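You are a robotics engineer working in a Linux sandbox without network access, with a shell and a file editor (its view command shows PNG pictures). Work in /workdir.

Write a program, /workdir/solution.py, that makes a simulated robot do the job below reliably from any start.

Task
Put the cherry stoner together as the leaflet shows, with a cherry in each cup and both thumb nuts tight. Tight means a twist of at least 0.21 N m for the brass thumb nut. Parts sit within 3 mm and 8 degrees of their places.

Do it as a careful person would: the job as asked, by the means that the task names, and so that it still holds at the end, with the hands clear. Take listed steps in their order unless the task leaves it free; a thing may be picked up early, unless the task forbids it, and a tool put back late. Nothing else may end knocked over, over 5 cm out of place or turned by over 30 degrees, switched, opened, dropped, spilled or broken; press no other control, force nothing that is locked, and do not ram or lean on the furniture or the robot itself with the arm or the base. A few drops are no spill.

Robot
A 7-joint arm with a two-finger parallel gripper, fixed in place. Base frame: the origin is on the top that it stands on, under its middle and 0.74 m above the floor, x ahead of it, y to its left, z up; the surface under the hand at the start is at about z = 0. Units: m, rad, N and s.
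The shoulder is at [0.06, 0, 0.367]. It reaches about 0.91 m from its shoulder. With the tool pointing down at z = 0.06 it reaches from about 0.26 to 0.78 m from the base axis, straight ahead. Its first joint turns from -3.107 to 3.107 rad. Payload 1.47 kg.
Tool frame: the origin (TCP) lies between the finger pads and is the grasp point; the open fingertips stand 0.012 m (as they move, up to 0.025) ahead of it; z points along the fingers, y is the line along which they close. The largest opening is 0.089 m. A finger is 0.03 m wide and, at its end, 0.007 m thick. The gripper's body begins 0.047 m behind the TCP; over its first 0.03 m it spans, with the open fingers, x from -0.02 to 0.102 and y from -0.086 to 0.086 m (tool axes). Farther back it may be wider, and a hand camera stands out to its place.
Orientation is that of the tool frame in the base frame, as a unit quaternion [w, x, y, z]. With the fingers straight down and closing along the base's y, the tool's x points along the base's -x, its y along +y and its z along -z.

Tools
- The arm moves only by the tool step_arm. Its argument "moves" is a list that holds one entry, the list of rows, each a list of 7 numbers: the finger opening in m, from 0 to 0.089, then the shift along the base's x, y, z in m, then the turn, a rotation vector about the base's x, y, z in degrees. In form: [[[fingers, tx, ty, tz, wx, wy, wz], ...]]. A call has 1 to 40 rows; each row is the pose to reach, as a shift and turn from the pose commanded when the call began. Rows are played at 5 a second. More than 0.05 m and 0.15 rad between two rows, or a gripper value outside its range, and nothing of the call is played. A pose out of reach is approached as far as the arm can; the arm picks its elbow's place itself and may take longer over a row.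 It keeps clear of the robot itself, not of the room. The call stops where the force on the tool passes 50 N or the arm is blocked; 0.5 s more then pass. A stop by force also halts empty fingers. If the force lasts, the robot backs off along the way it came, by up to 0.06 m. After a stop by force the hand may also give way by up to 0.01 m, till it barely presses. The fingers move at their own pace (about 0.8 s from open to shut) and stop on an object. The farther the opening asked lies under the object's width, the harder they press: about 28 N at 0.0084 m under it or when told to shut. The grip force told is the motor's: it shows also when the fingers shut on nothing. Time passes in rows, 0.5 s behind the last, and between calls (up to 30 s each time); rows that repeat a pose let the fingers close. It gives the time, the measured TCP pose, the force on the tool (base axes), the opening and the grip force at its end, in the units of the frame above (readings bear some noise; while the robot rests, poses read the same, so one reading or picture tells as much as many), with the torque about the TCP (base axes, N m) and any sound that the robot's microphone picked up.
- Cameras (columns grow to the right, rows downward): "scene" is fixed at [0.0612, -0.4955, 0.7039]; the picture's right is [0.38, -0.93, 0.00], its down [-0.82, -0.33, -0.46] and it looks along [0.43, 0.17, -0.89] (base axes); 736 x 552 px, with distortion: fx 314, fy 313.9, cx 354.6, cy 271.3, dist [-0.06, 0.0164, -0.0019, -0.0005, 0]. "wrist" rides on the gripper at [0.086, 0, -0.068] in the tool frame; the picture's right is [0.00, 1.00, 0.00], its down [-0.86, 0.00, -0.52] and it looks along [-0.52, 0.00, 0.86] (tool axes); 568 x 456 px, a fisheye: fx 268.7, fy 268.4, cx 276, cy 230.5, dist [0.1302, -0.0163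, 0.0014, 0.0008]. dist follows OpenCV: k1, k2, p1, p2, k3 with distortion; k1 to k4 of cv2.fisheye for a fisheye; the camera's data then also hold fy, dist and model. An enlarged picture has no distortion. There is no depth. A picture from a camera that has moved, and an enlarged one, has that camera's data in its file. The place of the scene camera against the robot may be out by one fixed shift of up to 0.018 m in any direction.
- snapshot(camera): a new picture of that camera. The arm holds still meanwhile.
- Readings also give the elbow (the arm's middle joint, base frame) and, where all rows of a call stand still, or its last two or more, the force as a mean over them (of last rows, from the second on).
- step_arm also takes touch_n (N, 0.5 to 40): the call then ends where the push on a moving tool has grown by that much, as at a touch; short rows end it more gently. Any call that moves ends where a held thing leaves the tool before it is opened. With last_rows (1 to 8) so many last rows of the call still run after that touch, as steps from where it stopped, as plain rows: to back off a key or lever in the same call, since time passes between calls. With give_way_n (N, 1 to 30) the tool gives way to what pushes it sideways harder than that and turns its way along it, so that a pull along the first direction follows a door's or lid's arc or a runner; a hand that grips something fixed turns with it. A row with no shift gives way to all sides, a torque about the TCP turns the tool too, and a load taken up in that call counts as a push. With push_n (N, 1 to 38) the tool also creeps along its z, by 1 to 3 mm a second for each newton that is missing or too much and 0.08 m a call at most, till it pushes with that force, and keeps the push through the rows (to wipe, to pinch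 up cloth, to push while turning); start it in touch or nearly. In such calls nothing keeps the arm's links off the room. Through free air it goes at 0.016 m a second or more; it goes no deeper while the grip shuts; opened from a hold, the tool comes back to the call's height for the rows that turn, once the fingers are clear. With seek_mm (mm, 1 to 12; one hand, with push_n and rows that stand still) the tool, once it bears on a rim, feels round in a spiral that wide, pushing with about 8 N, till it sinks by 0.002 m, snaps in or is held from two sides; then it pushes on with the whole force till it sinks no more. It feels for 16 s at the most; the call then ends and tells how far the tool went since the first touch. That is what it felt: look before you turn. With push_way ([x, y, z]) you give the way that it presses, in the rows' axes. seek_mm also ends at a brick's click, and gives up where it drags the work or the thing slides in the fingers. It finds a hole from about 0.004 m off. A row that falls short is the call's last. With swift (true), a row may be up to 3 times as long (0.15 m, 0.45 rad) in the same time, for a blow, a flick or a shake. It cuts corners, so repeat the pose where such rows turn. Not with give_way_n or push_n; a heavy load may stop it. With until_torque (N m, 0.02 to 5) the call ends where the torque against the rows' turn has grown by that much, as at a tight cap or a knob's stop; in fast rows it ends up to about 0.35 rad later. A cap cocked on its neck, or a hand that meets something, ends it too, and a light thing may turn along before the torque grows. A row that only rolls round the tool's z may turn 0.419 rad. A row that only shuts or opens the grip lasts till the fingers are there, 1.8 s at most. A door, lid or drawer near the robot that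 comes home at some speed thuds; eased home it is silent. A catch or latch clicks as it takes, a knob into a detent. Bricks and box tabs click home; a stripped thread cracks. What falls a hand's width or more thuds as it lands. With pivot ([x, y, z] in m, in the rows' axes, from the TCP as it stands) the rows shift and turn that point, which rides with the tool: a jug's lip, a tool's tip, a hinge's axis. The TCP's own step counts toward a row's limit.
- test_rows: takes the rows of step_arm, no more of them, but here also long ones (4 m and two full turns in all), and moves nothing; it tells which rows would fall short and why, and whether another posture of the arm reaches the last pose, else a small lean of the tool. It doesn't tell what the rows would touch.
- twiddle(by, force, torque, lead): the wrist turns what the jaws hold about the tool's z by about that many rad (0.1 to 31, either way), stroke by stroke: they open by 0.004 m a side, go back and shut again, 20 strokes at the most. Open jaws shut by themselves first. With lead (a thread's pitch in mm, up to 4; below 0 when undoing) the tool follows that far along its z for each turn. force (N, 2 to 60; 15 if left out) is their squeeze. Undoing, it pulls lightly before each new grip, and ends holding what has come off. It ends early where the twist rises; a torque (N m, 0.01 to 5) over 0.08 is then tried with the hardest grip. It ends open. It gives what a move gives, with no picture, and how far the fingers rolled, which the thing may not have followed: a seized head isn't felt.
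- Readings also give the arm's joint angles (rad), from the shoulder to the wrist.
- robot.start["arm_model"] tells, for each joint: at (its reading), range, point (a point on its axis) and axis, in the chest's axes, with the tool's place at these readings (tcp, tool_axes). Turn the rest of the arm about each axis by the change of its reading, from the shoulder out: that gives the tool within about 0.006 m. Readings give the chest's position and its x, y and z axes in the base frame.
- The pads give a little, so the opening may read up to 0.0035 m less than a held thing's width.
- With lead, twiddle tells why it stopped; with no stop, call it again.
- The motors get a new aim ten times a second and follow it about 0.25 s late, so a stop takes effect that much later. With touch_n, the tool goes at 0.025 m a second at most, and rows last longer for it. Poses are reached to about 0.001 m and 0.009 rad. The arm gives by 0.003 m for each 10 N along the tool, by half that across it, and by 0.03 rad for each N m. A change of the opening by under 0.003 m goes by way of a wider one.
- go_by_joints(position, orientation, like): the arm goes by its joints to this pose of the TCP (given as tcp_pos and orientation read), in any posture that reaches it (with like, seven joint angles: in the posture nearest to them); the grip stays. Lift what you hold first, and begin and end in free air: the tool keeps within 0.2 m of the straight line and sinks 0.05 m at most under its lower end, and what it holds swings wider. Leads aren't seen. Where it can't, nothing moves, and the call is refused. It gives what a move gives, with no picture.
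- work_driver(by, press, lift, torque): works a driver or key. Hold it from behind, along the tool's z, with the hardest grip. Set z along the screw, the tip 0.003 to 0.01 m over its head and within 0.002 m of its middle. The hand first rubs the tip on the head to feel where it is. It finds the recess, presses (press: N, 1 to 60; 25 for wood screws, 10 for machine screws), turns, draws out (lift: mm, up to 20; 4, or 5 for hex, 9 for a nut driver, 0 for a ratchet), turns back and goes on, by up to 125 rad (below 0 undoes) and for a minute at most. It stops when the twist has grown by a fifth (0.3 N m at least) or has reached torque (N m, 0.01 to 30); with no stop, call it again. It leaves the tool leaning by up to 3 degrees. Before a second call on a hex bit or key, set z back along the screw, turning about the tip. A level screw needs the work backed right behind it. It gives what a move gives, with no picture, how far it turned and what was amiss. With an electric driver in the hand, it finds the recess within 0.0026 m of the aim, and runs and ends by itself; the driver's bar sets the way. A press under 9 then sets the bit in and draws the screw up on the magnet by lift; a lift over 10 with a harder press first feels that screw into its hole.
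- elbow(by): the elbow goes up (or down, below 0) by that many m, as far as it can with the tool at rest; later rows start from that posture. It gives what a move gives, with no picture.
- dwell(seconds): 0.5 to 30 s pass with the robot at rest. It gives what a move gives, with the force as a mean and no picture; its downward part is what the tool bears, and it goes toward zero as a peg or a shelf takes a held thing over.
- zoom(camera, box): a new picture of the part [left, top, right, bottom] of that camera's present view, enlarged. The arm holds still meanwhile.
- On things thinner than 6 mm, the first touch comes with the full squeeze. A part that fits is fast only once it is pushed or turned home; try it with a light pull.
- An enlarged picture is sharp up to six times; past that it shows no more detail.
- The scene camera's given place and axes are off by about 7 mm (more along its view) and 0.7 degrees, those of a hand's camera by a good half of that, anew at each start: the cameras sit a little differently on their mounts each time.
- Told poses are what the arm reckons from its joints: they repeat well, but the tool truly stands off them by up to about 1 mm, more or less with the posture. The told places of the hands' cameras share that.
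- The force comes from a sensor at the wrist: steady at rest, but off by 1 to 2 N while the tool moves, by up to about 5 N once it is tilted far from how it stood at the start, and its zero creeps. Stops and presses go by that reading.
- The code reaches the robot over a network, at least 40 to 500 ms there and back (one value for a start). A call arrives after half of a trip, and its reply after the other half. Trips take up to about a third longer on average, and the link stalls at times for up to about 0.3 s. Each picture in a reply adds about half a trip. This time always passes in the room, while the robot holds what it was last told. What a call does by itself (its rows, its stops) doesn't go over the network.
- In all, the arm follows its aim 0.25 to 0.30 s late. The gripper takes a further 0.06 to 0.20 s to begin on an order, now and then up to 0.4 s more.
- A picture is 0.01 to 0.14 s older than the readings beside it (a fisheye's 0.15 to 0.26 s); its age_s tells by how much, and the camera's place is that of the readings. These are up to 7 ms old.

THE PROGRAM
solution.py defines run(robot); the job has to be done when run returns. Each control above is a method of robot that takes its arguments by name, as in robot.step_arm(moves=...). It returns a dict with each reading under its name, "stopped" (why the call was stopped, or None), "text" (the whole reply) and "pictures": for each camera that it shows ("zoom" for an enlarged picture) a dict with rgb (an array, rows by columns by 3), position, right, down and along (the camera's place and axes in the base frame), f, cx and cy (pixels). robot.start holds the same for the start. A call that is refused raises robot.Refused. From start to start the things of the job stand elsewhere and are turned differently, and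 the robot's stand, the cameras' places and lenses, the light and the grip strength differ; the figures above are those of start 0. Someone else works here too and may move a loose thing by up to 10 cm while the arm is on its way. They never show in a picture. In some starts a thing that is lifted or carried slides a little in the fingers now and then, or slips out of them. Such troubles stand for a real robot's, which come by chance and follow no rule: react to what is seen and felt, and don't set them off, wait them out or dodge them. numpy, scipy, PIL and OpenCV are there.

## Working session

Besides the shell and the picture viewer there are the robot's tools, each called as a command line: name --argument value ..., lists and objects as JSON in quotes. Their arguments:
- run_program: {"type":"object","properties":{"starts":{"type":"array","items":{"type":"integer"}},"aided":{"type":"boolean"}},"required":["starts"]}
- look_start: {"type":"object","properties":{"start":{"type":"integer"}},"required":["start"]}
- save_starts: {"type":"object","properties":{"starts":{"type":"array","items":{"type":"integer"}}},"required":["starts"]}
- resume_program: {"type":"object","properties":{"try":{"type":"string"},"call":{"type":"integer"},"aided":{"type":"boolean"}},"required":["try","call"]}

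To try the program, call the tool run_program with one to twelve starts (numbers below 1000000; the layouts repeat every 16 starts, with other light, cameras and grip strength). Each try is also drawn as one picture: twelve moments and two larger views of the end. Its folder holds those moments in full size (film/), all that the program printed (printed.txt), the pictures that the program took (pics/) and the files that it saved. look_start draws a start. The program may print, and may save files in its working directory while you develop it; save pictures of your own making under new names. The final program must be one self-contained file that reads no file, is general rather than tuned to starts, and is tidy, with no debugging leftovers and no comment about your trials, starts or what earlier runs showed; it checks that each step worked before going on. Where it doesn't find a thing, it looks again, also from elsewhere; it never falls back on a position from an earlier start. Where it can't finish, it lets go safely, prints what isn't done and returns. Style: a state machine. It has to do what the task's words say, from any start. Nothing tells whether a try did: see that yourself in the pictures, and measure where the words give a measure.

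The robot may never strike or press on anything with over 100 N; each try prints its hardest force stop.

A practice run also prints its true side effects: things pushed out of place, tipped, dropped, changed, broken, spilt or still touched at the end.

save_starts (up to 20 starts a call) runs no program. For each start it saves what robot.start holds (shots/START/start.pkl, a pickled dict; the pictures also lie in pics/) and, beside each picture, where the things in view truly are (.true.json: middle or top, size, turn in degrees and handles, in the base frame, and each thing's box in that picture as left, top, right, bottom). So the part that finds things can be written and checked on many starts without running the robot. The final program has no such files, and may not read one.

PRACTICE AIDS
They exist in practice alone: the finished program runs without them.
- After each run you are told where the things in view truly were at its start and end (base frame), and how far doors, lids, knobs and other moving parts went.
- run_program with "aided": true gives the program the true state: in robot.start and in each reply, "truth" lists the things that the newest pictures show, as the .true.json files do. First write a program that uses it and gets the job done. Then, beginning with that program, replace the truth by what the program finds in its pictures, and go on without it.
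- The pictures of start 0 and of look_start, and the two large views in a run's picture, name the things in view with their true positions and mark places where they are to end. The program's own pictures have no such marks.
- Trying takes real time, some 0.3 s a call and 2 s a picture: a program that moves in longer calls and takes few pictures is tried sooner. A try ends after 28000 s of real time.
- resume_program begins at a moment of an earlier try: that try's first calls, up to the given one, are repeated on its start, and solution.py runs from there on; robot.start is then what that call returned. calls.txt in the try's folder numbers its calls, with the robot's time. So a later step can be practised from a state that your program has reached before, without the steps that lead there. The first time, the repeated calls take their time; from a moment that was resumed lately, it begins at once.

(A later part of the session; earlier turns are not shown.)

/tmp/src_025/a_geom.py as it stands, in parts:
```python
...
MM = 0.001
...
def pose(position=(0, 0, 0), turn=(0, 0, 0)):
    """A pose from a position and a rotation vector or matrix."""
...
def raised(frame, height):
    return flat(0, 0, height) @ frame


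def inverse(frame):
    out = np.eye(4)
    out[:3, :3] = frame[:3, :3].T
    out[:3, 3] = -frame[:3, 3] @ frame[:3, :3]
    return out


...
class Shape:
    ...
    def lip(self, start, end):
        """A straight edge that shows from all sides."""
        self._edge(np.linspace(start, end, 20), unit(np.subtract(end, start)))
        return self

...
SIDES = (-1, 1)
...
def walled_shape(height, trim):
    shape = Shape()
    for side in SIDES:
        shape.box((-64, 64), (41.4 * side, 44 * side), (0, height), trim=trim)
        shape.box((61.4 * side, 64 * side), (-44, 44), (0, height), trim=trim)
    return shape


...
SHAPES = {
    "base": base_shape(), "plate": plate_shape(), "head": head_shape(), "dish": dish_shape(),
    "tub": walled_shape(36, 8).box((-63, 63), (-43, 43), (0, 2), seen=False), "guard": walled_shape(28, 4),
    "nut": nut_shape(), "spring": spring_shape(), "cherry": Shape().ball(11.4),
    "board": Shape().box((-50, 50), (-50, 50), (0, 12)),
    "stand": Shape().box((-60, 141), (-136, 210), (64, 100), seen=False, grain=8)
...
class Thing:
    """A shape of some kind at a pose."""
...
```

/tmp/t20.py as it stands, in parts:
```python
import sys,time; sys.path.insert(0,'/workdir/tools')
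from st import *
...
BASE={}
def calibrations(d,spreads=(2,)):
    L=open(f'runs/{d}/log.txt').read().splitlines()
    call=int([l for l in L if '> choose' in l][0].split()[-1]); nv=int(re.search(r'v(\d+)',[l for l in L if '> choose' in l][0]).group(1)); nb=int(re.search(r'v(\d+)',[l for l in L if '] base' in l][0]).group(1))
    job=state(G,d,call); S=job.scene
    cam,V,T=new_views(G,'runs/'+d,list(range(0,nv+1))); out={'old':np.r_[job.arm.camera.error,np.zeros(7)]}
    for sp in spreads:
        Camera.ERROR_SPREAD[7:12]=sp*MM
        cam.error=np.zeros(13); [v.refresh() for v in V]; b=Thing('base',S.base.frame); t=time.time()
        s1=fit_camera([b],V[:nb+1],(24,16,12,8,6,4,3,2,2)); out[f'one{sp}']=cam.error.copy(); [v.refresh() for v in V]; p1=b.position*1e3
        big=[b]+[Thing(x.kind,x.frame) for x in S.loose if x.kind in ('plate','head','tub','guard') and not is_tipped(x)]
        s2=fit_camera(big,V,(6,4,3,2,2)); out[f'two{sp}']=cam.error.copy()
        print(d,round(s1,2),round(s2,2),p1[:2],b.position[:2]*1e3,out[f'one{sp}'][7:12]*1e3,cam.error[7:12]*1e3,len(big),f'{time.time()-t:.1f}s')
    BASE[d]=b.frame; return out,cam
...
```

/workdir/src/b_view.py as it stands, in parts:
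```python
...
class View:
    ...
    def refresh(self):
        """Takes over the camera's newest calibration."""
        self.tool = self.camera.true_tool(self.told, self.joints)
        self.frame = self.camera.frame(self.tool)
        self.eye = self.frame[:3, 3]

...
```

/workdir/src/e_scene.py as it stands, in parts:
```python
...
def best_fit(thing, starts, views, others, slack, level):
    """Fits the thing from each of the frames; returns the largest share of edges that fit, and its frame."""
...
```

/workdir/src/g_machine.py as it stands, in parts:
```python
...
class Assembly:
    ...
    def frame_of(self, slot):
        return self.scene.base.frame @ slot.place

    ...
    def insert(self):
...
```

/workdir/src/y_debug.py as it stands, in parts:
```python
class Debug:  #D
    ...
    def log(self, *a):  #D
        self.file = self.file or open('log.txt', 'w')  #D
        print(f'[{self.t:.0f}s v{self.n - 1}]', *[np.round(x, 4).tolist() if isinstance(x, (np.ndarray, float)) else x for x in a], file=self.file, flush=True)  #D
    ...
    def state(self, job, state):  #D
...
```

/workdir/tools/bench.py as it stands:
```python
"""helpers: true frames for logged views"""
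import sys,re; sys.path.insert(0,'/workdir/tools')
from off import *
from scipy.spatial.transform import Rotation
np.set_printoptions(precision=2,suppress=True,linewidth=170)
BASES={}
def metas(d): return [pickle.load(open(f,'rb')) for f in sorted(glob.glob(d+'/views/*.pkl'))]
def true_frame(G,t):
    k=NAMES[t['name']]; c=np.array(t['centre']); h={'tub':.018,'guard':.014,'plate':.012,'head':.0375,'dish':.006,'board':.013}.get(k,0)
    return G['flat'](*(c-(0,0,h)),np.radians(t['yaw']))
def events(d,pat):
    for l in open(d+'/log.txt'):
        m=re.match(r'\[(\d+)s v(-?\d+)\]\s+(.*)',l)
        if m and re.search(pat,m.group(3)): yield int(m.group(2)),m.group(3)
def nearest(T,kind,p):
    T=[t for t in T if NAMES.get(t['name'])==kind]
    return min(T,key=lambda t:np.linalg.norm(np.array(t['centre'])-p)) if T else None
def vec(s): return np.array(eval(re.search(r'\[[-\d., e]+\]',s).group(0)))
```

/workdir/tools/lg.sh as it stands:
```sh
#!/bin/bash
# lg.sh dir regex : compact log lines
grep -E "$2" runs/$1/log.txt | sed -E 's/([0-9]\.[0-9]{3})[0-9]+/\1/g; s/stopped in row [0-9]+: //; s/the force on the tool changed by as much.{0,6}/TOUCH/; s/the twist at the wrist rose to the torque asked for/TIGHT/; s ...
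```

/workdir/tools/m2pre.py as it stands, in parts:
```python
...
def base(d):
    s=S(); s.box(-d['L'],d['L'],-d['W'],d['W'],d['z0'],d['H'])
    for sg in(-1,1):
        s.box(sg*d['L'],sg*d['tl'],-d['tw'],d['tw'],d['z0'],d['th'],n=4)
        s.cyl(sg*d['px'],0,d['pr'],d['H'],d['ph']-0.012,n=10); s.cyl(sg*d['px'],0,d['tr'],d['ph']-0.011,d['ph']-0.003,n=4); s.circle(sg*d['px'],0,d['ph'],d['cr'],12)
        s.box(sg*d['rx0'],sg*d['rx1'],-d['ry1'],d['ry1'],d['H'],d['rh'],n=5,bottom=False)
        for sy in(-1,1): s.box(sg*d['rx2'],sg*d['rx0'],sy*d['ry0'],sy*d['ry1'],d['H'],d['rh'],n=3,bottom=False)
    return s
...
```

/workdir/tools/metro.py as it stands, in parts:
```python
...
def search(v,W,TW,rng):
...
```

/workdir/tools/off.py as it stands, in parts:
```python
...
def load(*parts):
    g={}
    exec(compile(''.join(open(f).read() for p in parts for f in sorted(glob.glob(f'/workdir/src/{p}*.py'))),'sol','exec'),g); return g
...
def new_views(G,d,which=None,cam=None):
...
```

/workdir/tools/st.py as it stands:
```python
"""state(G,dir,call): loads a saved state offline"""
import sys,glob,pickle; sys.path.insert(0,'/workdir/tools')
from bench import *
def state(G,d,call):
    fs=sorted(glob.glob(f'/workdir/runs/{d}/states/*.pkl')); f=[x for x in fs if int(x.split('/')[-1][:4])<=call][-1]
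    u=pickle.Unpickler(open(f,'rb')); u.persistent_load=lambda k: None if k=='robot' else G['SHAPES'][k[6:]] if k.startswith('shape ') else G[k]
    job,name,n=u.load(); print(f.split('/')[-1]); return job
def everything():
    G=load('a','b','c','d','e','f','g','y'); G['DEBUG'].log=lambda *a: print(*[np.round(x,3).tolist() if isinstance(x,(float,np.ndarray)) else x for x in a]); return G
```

View /workdir/viz/a.png

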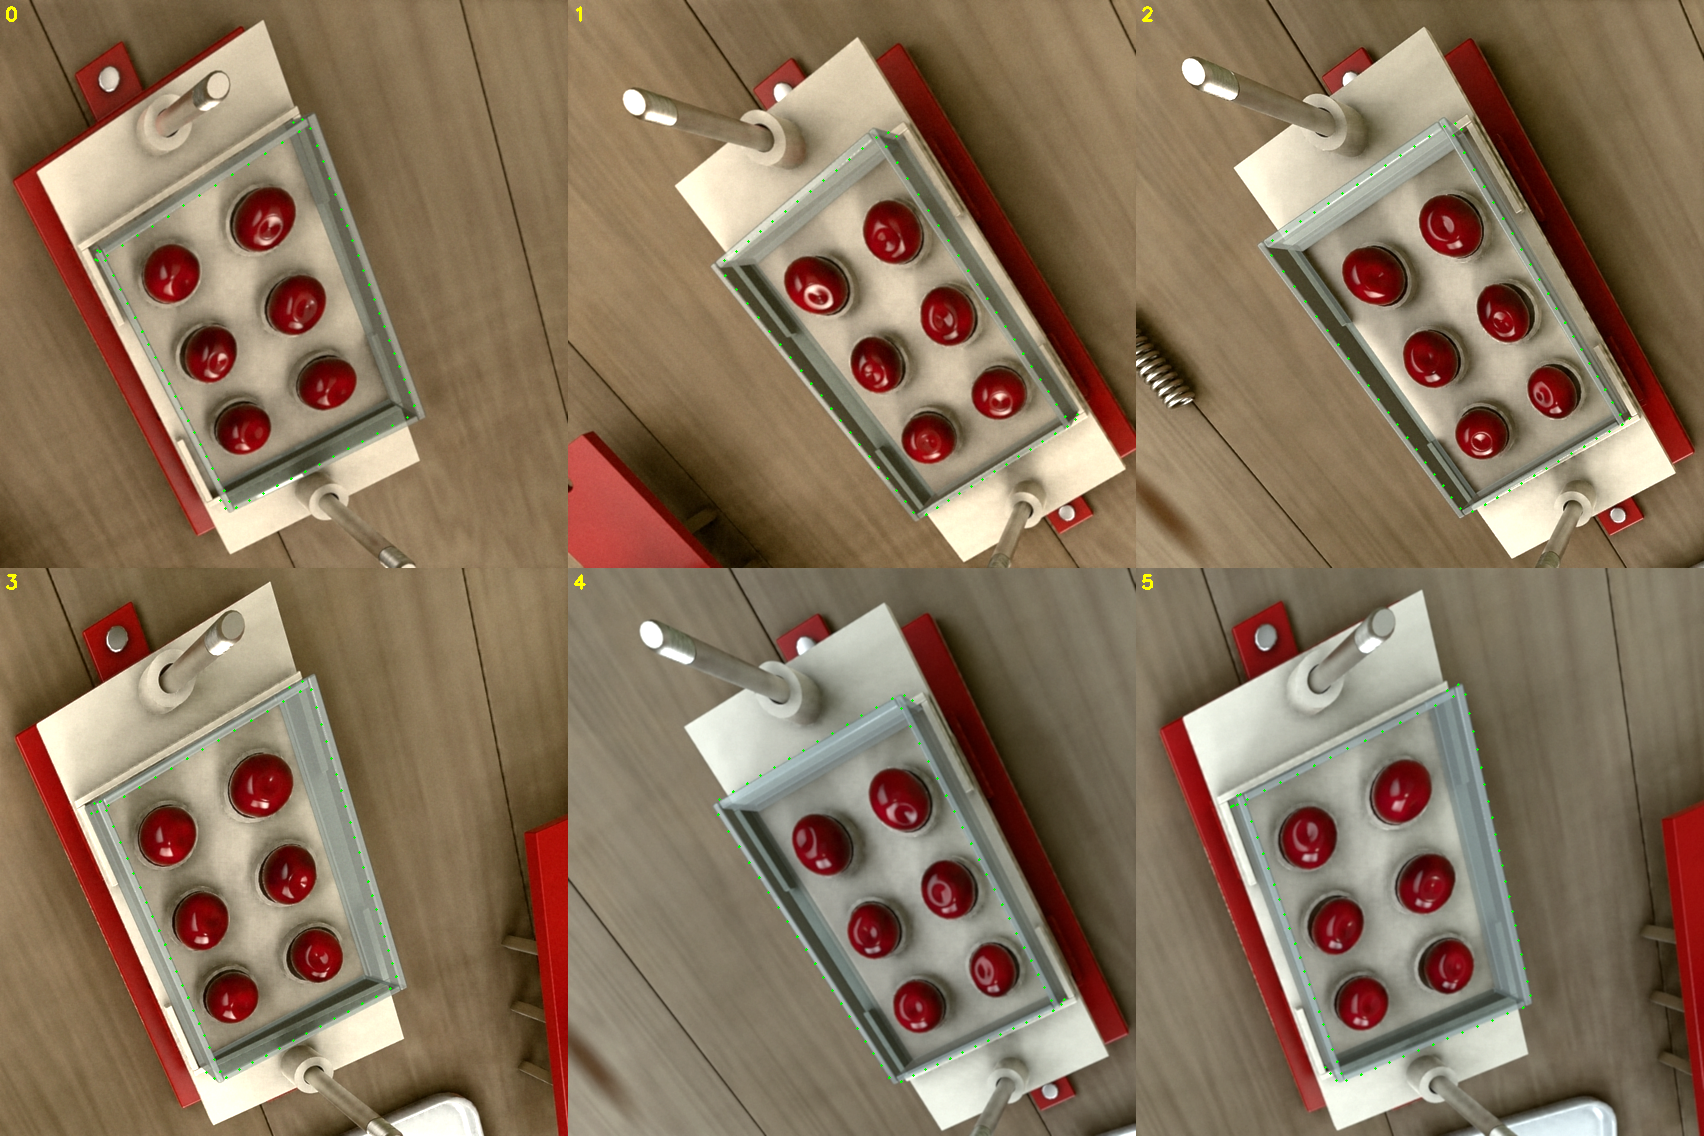

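```bash
cd /workdir && cat > /tmp/t22.py <<'EOF'
import sys; sys.path.insert(0,'/tmp'); sys.path.insert(0,'/workdir/tools')
from t20 import *
cases=[]
for d in sys.argv[2:]:
    try: out,cam=calibrations(d)
    except Exception as e: print(d,'fail',repr(e)); continue
    e=out['two2']; L=open(f'runs/{d}/log.txt').read().splitlines()
    for i,l in enumerate(L):
        if 'sits guard' in l or 'sits tub' in l:
            n=int(re.search(r'v(\d+)',l).group(1)); call=int([x for x in L[:i] if '> check' in x][-1].split()[-1]); job=state(G,d,call); S=job.scene
            shift=BASE[d]@inverse(S.base.frame)
            for t in S.placed+[S.base]: t.frame=shift@t.frame
            cases.append((d,n,job.thing.kind,e,job.frame_of(job.slot),[(t.kind,t.frame) for t in S.placed+[S.base]]))
pickle.dump(cases,open(sys.argv[1],'wb'))
EOF
ls runs | grep -E '^02[35]' | tr '\n' ' '; (python /tmp/t22.py /tmp/c1.pkl 025_start{81,83,84,86,87,88,92,94,95} > /tmp/o1.txt 2>&1 &); python /tmp/t22.py /tmp/c2.pkl 023_start{64,65,66,67,69,70,73,74,75,76} | grep -v pkl | cut -c1-150; sleep 2; grep -c . /tmp/o1.txt
```

```text
023_start64 023_start65 023_start66 023_start67 023_start69 023_start70 023_start71 023_start73 023_start74 023_start75 023_start76 023_start77 025_start80 025_start81 025_start83 025_start84 025_start86 025_start87 025_start88 025_start90 025_start92 025_start93 025_start94 025_start95 023_start64 0.84 0.83 [ 439.49 -225.1 ] [ 439.95 -225.1 ] [-0.9   0.06  0.23 -0.63  0.72] [-0.87  0.24 -0.11 -0.46  0.29] 5 2.6s
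023_start65 0.83 0.86 [434.85 116.69] [435.18 116.68] [-0.21  0.08  0.41 -0.23  0.5 ] [-0.63 -0.02  0.22 -0.54  0.06] 5 2.6s
023_start66 0.75 0.77 [ 439.34 -174.85] [ 439.89 -175.04] [ 1.54 -0.57  1.02  0.25  0.25] [ 0.36 -0.    0.44 -0.09 -0.18] 5 2.5s
023_start67 0.83 0.81 [ 439.55 -224.75] [ 439.9  -224.98] [ 0.72  0.38  1.25 -0.96  1.21] [ 0.67 -0.01  1.02 -0.88  0.44] 5 2.3s
023_start69 0.91 0.89 [ 439.71 -225.03] [ 440.12 -225.47] [ 0.53 -0.17 -0.06  0.03  0.78] [-0.17  0.21 -0.24 -0.78  0.33] 5 2.2s
023_start70 0.87 0.9 [469.97 152.15] [470.42 152.18] [ 0.93  0.22  0.29 -0.29 -0.77] [ 0.45 -0.54 -0.04 -0.09 -1.55] 5 2.8s
023_start73 0.87 0.88 [ 540.35 -174.6 ] [ 540.06 -174.27] [-2.07 -0.02  1.45  0.37 -0.81] [-0.43  0.23  0.59  0.46  0.06] 5 1.8s
023_start74 0.85 0.88 [ 489.64 -175.32] [ 490.   -174.71] [-0.36 -0.63 -0.56 -1.1   1.15] [-0.09  0.78 -0.43 -0.73  0.68] 5 1.9s
023_start75 0.93 0.92 [469.64 222.42] [469.9 222.7] [ 0.33  0.04  0.52 -0.27  1.13] [-0.04 -0.01  0.25 -0.06  0.57] 5 2.9s
023_start76 0.82 0.81 [ 438.95 -175.43] [ 439.48 -175.55] [ 0.65 -0.75 -0.26 -0.54  1.68] [ 0.58 -0.32 -0.83 -0.84  1.37] 5 1.7s
40
```

```bash
cd /workdir && cat > /tmp/t23.py <<'EOF'
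import sys; sys.path.insert(0,'/workdir/tools')
from st import *
G=everything(); globals().update({k:v for k,v in G.items() if not k.startswith('__')})
cases=pickle.load(open('/tmp/c1.pkl','rb'))+pickle.load(open('/tmp/c2.pkl','rb'))
def rim_shape(h,inner=True):
    s=walled_shape(h,4); s.edges=np.zeros((0,4,3))
    for side in SIDES:
        for t in ((0,2.6) if inner else (0,)):
            s.lip((-58,(44-t)*side,h),(58,(44-t)*side,h)); s.lip(((64-t)*side,-38,h),((64-t)*side,38,h))
    return s
def load_case(c):
    d,n,kind,e,goal,oth=c; cam,V,T=new_views(G,'runs/'+d,[n-1,n]); cam.error=e; [v.refresh() for v in V]
    return V,T,[Thing(k,f) for k,f in oth if k!=kind]
def perches(kind,goal,h):
    out=[]
    for side in SIDES:
        out.append(goal@pose((0,side*2.5*MM,h/2),(side*h/0.088,0,0)))
        out.append(goal@pose((side*2.5*MM,0,h/2),(0,-side*h/0.128,0)))
    return out+[raised(goal,h)]
if __name__=='__main__':
  S0=SHAPES['guard']
  for c in cases:
    d,n,kind,e,goal,oth=c
    if kind!='guard': continue
    V,T,others=load_case(c); t=nearest(T,kind,goal[:3,3]); out=f"{d} {t['centre'][2]} {t['tilt']}"
    for shape in (S0,rim_shape(28),rim_shape(28,False)):
        G['SHAPES']['guard']=shape; th=Thing(kind,goal)
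        r=[best_fit(th,[f],V,others,0.7*MM,True) for f in [goal]+perches(kind,goal,6*MM)]
        out+=f" | {r[0][0]:.2f} {((r[0][1]-goal)[:2,3]*1e3).round(1)} {np.array([x[0] for x in r[1:]])}"
    print(out)
EOF
python /tmp/t23.py
```

```text
025_start81 0.069 4 | 0.60 [0.5 0.6] [0.39 0.55 0.78 0.46 0.44] | 0.66 [0.2 0.8] [0.55 0.64 0.78 0.61 0.68] | 0.66 [1.3 1.7] [0.56 0.6  0.74 0.45 0.62]
025_start83 0.066 0 | 0.80 [ 0.5 -0.5] [0.43 0.54 0.42 0.55 0.49] | 0.79 [ 0.5 -0.5] [0.59 0.48 0.57 0.59 0.41] | 0.67 [-0.1 -0.5] [0.47 0.52 0.46 0.6  0.47]
025_start84 0.069 4 | 0.66 [-0.7 -1.4] [0.74 0.49 0.42 0.5  0.48] | 0.54 [-0.9 -0.5] [0.74 0.54 0.55 0.52 0.63] | 0.59 [-0.8  0.5] [0.81 0.58 0.61 0.51 0.57]
025_start86 0.066 0 | 0.91 [-0.3 -0.4] [0.46 0.5  0.46 0.52 0.42] | 0.97 [-0.2 -0.4] [0.54 0.56 0.53 0.58 0.47] | 0.90 [-0.  -0.2] [0.47 0.39 0.57 0.52 0.41]
025_start87 0.066 0 | 0.88 [-0.1 -0.5] [0.44 0.45 0.49 0.52 0.48] | 0.77 [-0.2 -0.6] [0.5  0.51 0.51 0.53 0.51] | 0.96 [-0.1 -0.7] [0.5  0.48 0.53 0.37 0.4 ]
025_start88 0.066 0 | 0.77 [0.5 0.9] [0.45 0.57 0.54 0.56 0.44] | 0.82 [0.4 0.9] [0.63 0.66 0.59 0.59 0.44] | 0.89 [0.4 0.9] [0.56 0.57 0.56 0.51 0.4 ]
025_start92 0.066 0 | 0.71 [0.6 0.5] [0.41 0.48 0.38 0.5  0.38] | 0.77 [0.7 0.5] [0.54 0.59 0.45 0.62 0.38] | 0.83 [0.8 0.5] [0.48 0.6  0.48 0.58 0.27]
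025_start92 0.066 0 | 0.75 [-0.6 -0.9] [0.42 0.48 0.34 0.55 0.36] | 0.75 [-1.1 -0.9] [0.57 0.5  0.52 0.61 0.44] | 0.79 [-1.1 -0.9] [0.52 0.47 0.55 0.56 0.37]
025_start94 0.066 0 | 0.78 [0.4 0.3] [0.41 0.42 0.47 0.52 0.38] | 0.85 [0.4 0.3] [0.6  0.62 0.61 0.64 0.45] | 0.85 [0.3 0.3] [0.52 0.61 0.61 0.6  0.38]
025_start95 0.066 0 | 0.69 [1.1 0.4] [0.38 0.46 0.45 0.45 0.43] | 0.67 [0.7 0.3] [0.6  0.52 0.45 0.59 0.46] | 0.78 [0.7 0.3] [0.5  0.46 0.59 0.49 0.41]
023_start64 0.066 0 | 0.79 [ 0.3 -0.8] [0.44 0.46 0.42 0.54 0.4 ] | 0.85 [ 0.4 -0.7] [0.55 0.56 0.55 0.61 0.54] | 0.86 [ 0.4 -0.8] [0.53 0.62 0.55 0.5  0.55]
023_start65 0.066 0 | 0.84 [ 1.1 -1.1] [0.4  0.56 0.45 0.56 0.5 ] | 0.82 [ 1.1 -1.1] [0.52 0.61 0.52 0.59 0.38] | 0.83 [ 1.1 -1.1] [0.51 0.64 0.52 0.55 0.42]
023_start66 0.066 0 | 0.60 [ 1.  -0.1] [0.32 0.36 0.35 0.45 0.32] | 0.61 [ 1.1 -0.3] [0.49 0.35 0.48 0.5  0.27] | 0.70 [ 1.  -0.4] [0.5  0.32 0.55 0.43 0.39]
023_start66 0.066 0 | 0.62 [ 0.1 -0. ] [0.34 0.38 0.37 0.46 0.35] | 0.70 [ 0.3 -0.1] [0.45 0.35 0.41 0.54 0.25] | 0.82 [ 0.  -0.2] [0.47 0.39 0.42 0.44 0.29]
023_start67 0.066 0 | 0.80 [ 0.5 -0.2] [0.52 0.53 0.53 0.5  0.44] | 0.86 [ 0.3 -0.2] [0.56 0.6  0.64 0.57 0.46] | 0.88 [ 0.4 -0.2] [0.55 0.59 0.49 0.51 0.48]
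023_start69 0.066 0 | 0.74 [0.9 0.6] [0.4  0.52 0.45 0.58 0.51] | 0.82 [1.  0.6] [0.55 0.58 0.59 0.62 0.47] | 0.77 [0.9 0.6] [0.55 0.51 0.67 0.51 0.42]
023_start70 0.066 0 | 0.79 [-0.5  0.3] [0.45 0.52 0.5  0.6  0.42] | 0.88 [-0.5  0.2] [0.6  0.61 0.53 0.6  0.47] | 0.80 [-0.5  0.1] [0.49 0.61 0.59 0.54 0.31]
023_start73 0.066 0 | 0.73 [ 0.5 -0.7] [0.35 0.36 0.42 0.49 0.37] | 0.77 [ 0.5 -0.8] [0.52 0.48 0.54 0.58 0.43] | 0.89 [ 0.4 -0.9] [0.51 0.47 0.46 0.54 0.38]
023_start74 0.066 0 | 0.86 [-0.4 -0.6] [0.46 0.49 0.46 0.51 0.43] | 0.88 [-0.4 -0.7] [0.59 0.52 0.5  0.55 0.41] | 0.90 [-0.3 -0.7] [0.59 0.48 0.54 0.47 0.37]
023_start75 0.066 0 | 0.88 [0.6 0.8] [0.49 0.47 0.43 0.56 0.48] | 0.86 [0.5 0.8] [0.59 0.57 0.44 0.55 0.42] | 0.91 [0.5 0.8] [0.48 0.43 0.47 0.56 0.42]
023_start76 0.066 0 | 0.73 [1.2 0.4] [0.42 0.44 0.4  0.52 0.43] | 0.79 [1.2 0.4] [0.54 0.53 0.53 0.58 0.43] | 0.72 [1.3 0.4] [0.52 0.47 0.56 0.44 0.39]
```

```bash
cd /workdir && tools/lg.sh 025_start92 'SETBACK|sits|  fit|found|confirm|hold|lowered|tipped|seek| seat|  grip' 175 | awk '/sits guard False/{p=1} p' | head -22; echo; tools/lg.sh 025_start93 'SETBACK|sits|  fit|found tub|cand tub|confirm|hold|lowered|tipped|seek| seat|  grip|> ' 175 | awk '/fit tub/{p=1} p' | head -60
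```

```text
[771s v106] sits guard False seated 0.657 free 0.828 [0.470,1.396,-7.087] 2.210 ERR[-0.2,0.0,-7.1] lean 2.2/0 yaw -0.0
[771s v106] SETBACK check guard the guard does not sit right [0.438,-0.063,0.291] 
[781s v108] fit guard [0.76] [0.440,-0.173,0.045] ERR[-0.1,0.1,-6.4] lean 2.7/0 yaw 0.0
[781s v108] grip [0.424,-0.539,0.085,0.555,-0.288,0.561] gap 0.000 slot False
[786s v109] confirm 0.427 [-0.144,0.086,-0.0] ERR[-0.2,0.2,-6.4] lean 2.7/0 yaw -0.3
[786s v109] SETBACK reach guard the guard does not lie as it did [0.459,-0.220,0.134] 
[800s v111] fit guard [0.73,0.68,0.2,0.67,0.73,0.67,0.67] [0.441,-0.173,0.052] ERR[0.0,0.2,0.0] lean 0.0/0 yaw 0.1
[800s v111] grip [0.387,-0.345,0.094,0.347,-0.214,0.590] gap 0.003 slot False
[810s v112] confirm 0.887 [0.188,0.250,-0.0] ERR[0.2,0.4,-0.0] lean 0.0/0 yaw 0.1
[816s v113] confirm 0.787 [0.662,-0.443,-0.0] ERR[0.9,-0.0,-0.0] lean 0.0/0 yaw 0.2
[820s v114] confirm 0.717 [0.068,-0.023,-0.0] ERR[0.9,-0.0,-0.0] lean 0.0/0 yaw 0.5
[823s v114] seat [0.349,0.215,0.042,-0.212,0.132,0.614] slot False top 0.192
[831s v115] hold 97 0.754 0.687 [-0.258,0.430,1.999] [-0.2,-0.9,0.2] ERR[0.8,0.4,0.2] lean 0.2/0 yaw 0.3 2.7 25.3
[839s v115] lowered [0.894,0.440,0.300] [-0.2,0.3,0.1] [-0.02,0.08,0.03] TOUCH
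[849s v117] fit guard [0.78] [0.418,0.033,-0.0] ERR[-0.2,1.0,-0.0] lean 0.0/0 yaw 0.7
[849s v117] grip [0.337,-0.029,0.037,0.041,0.0,0.0] gap 0.008 slot True
[854s v118] confirm 0.837 [0.235,-0.165,0.0] ERR[0.1,0.8,0.0] lean 0.0/0 yaw 0.6
[861s v119] confirm 0.830 [0.029,-0.301,-0.0] ERR[0.1,0.5,-0.0] lean 0.0/0 yaw 0.5
[868s v120] confirm 0.788 [-1.429,0.544,-0.0] ERR[-0.3,0.1,-0.0] lean 0.0/0 yaw -0.1
[872s v120] seat [0.420,-0.544,0.090,0.546,-0.000,0.001] slot True top 0.195
[882s v121] hold 92 0.883 0.751 [-0.031,0.158,-2.566] [-0.1,-0.3,-0.1] ERR[0.5,0.4,-0.3] lean 0.4/1 yaw -0.1 2.7 25.2
[894s v121] tipped [-0.384,-0.707,2.6] [-0.1,0.4,-0.5] [-0.06,-0.01,0.01] 

[300s v53] fit tub [0.66,0.62,0.09,0.62,0.61,0.61,0.63] [0.796,-0.094,0.0] ERR[0.9,-0.3,0.0] lean 0.0/0 yaw -0.4
[300s v53] > plan tub True call 233
[300s v53] grip [0.713,-0.084,0.038,0.741,0.0,0.0] gap 0.008 slot True
[300s v53] > reach tub True call 234
[305s v54] confirm 0.772 [-0.781,-0.301,-0.0] ERR[0.2,-0.6,-0.0] lean 0.0/0 yaw -0.3
[314s v55] confirm 0.718 [-0.027,-0.131,-0.0] ERR[0.1,-0.7,-0.0] lean 0.0/0 yaw -0.3
[317s v55] > grasp tub True call 247
[320s v56] confirm 0.802 [0.140,0.426,-0.0] ERR[-0.7,-0.3,-0.0] lean 0.0/0 yaw 0.3
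[320s v56] > lift tub True call 250
[323s v56] > carry tub True call 252
[323s v56] seat [0.513,-0.363,0.048,0.366,-0.000,0.001] slot True top 0.197
[331s v56] SETBACK carry tub the tub slipped out [0.543,-0.183,0.075] 
[331s v56] > recover tub True call 257
[348s v60] cand tub 0.559 0.376 [0.374,-0.259,0.015] 0.379 False
[348s v60] cand tub 0.431 0.254 [0.374,-0.283,0.013] 0.268 False
[348s v60] cand tub 0.427 0.254 [0.515,-0.010,-0.0] 0.0 True
[348s v60] > choose tub True call 271
[348s v60] > survey tub True call 271
[431s v88] cand tub 0.980 0.444 [0.818,-0.327,0.0] 0.0 True
[431s v88] cand tub 0.701 0.277 [-0.032,-0.589,0.0] 0.0 True
[431s v88] cand tub 0.625 0.464 [-0.065,-0.526,0.009] 0.054 False
[431s v88] > choose tub True call 355
[439s v88] > survey tub True call 356
[489s v106] cand tub 0.972 0.407 [0.819,-0.329,-0.0] 0.0 False
[489s v106] > choose tub True call 410
[494s v106] > survey tub True call 411
[573s v134] cand tub 0.973 0.451 [0.818,-0.327,0.0] 0.0 True
[573s v134] cand tub 0.704 0.291 [-0.032,-0.589,0.0] 0.0 True
[573s v134] cand tub 0.623 0.393 [-0.067,-0.528,0.0] 0.0 True
[573s v134] > choose tub True call 495
[581s v134] > survey tub True call 496
[632s v152] cand tub 0.979 0.428 [0.819,-0.328,-0.0] 0.0 False
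[632s v152] cand tub 0.614 0.195 [-0.036,-0.611,-0.0] 0.0 True
[632s v152] > choose tub True call 550
[638s v152] > give_up tub True call 551
```

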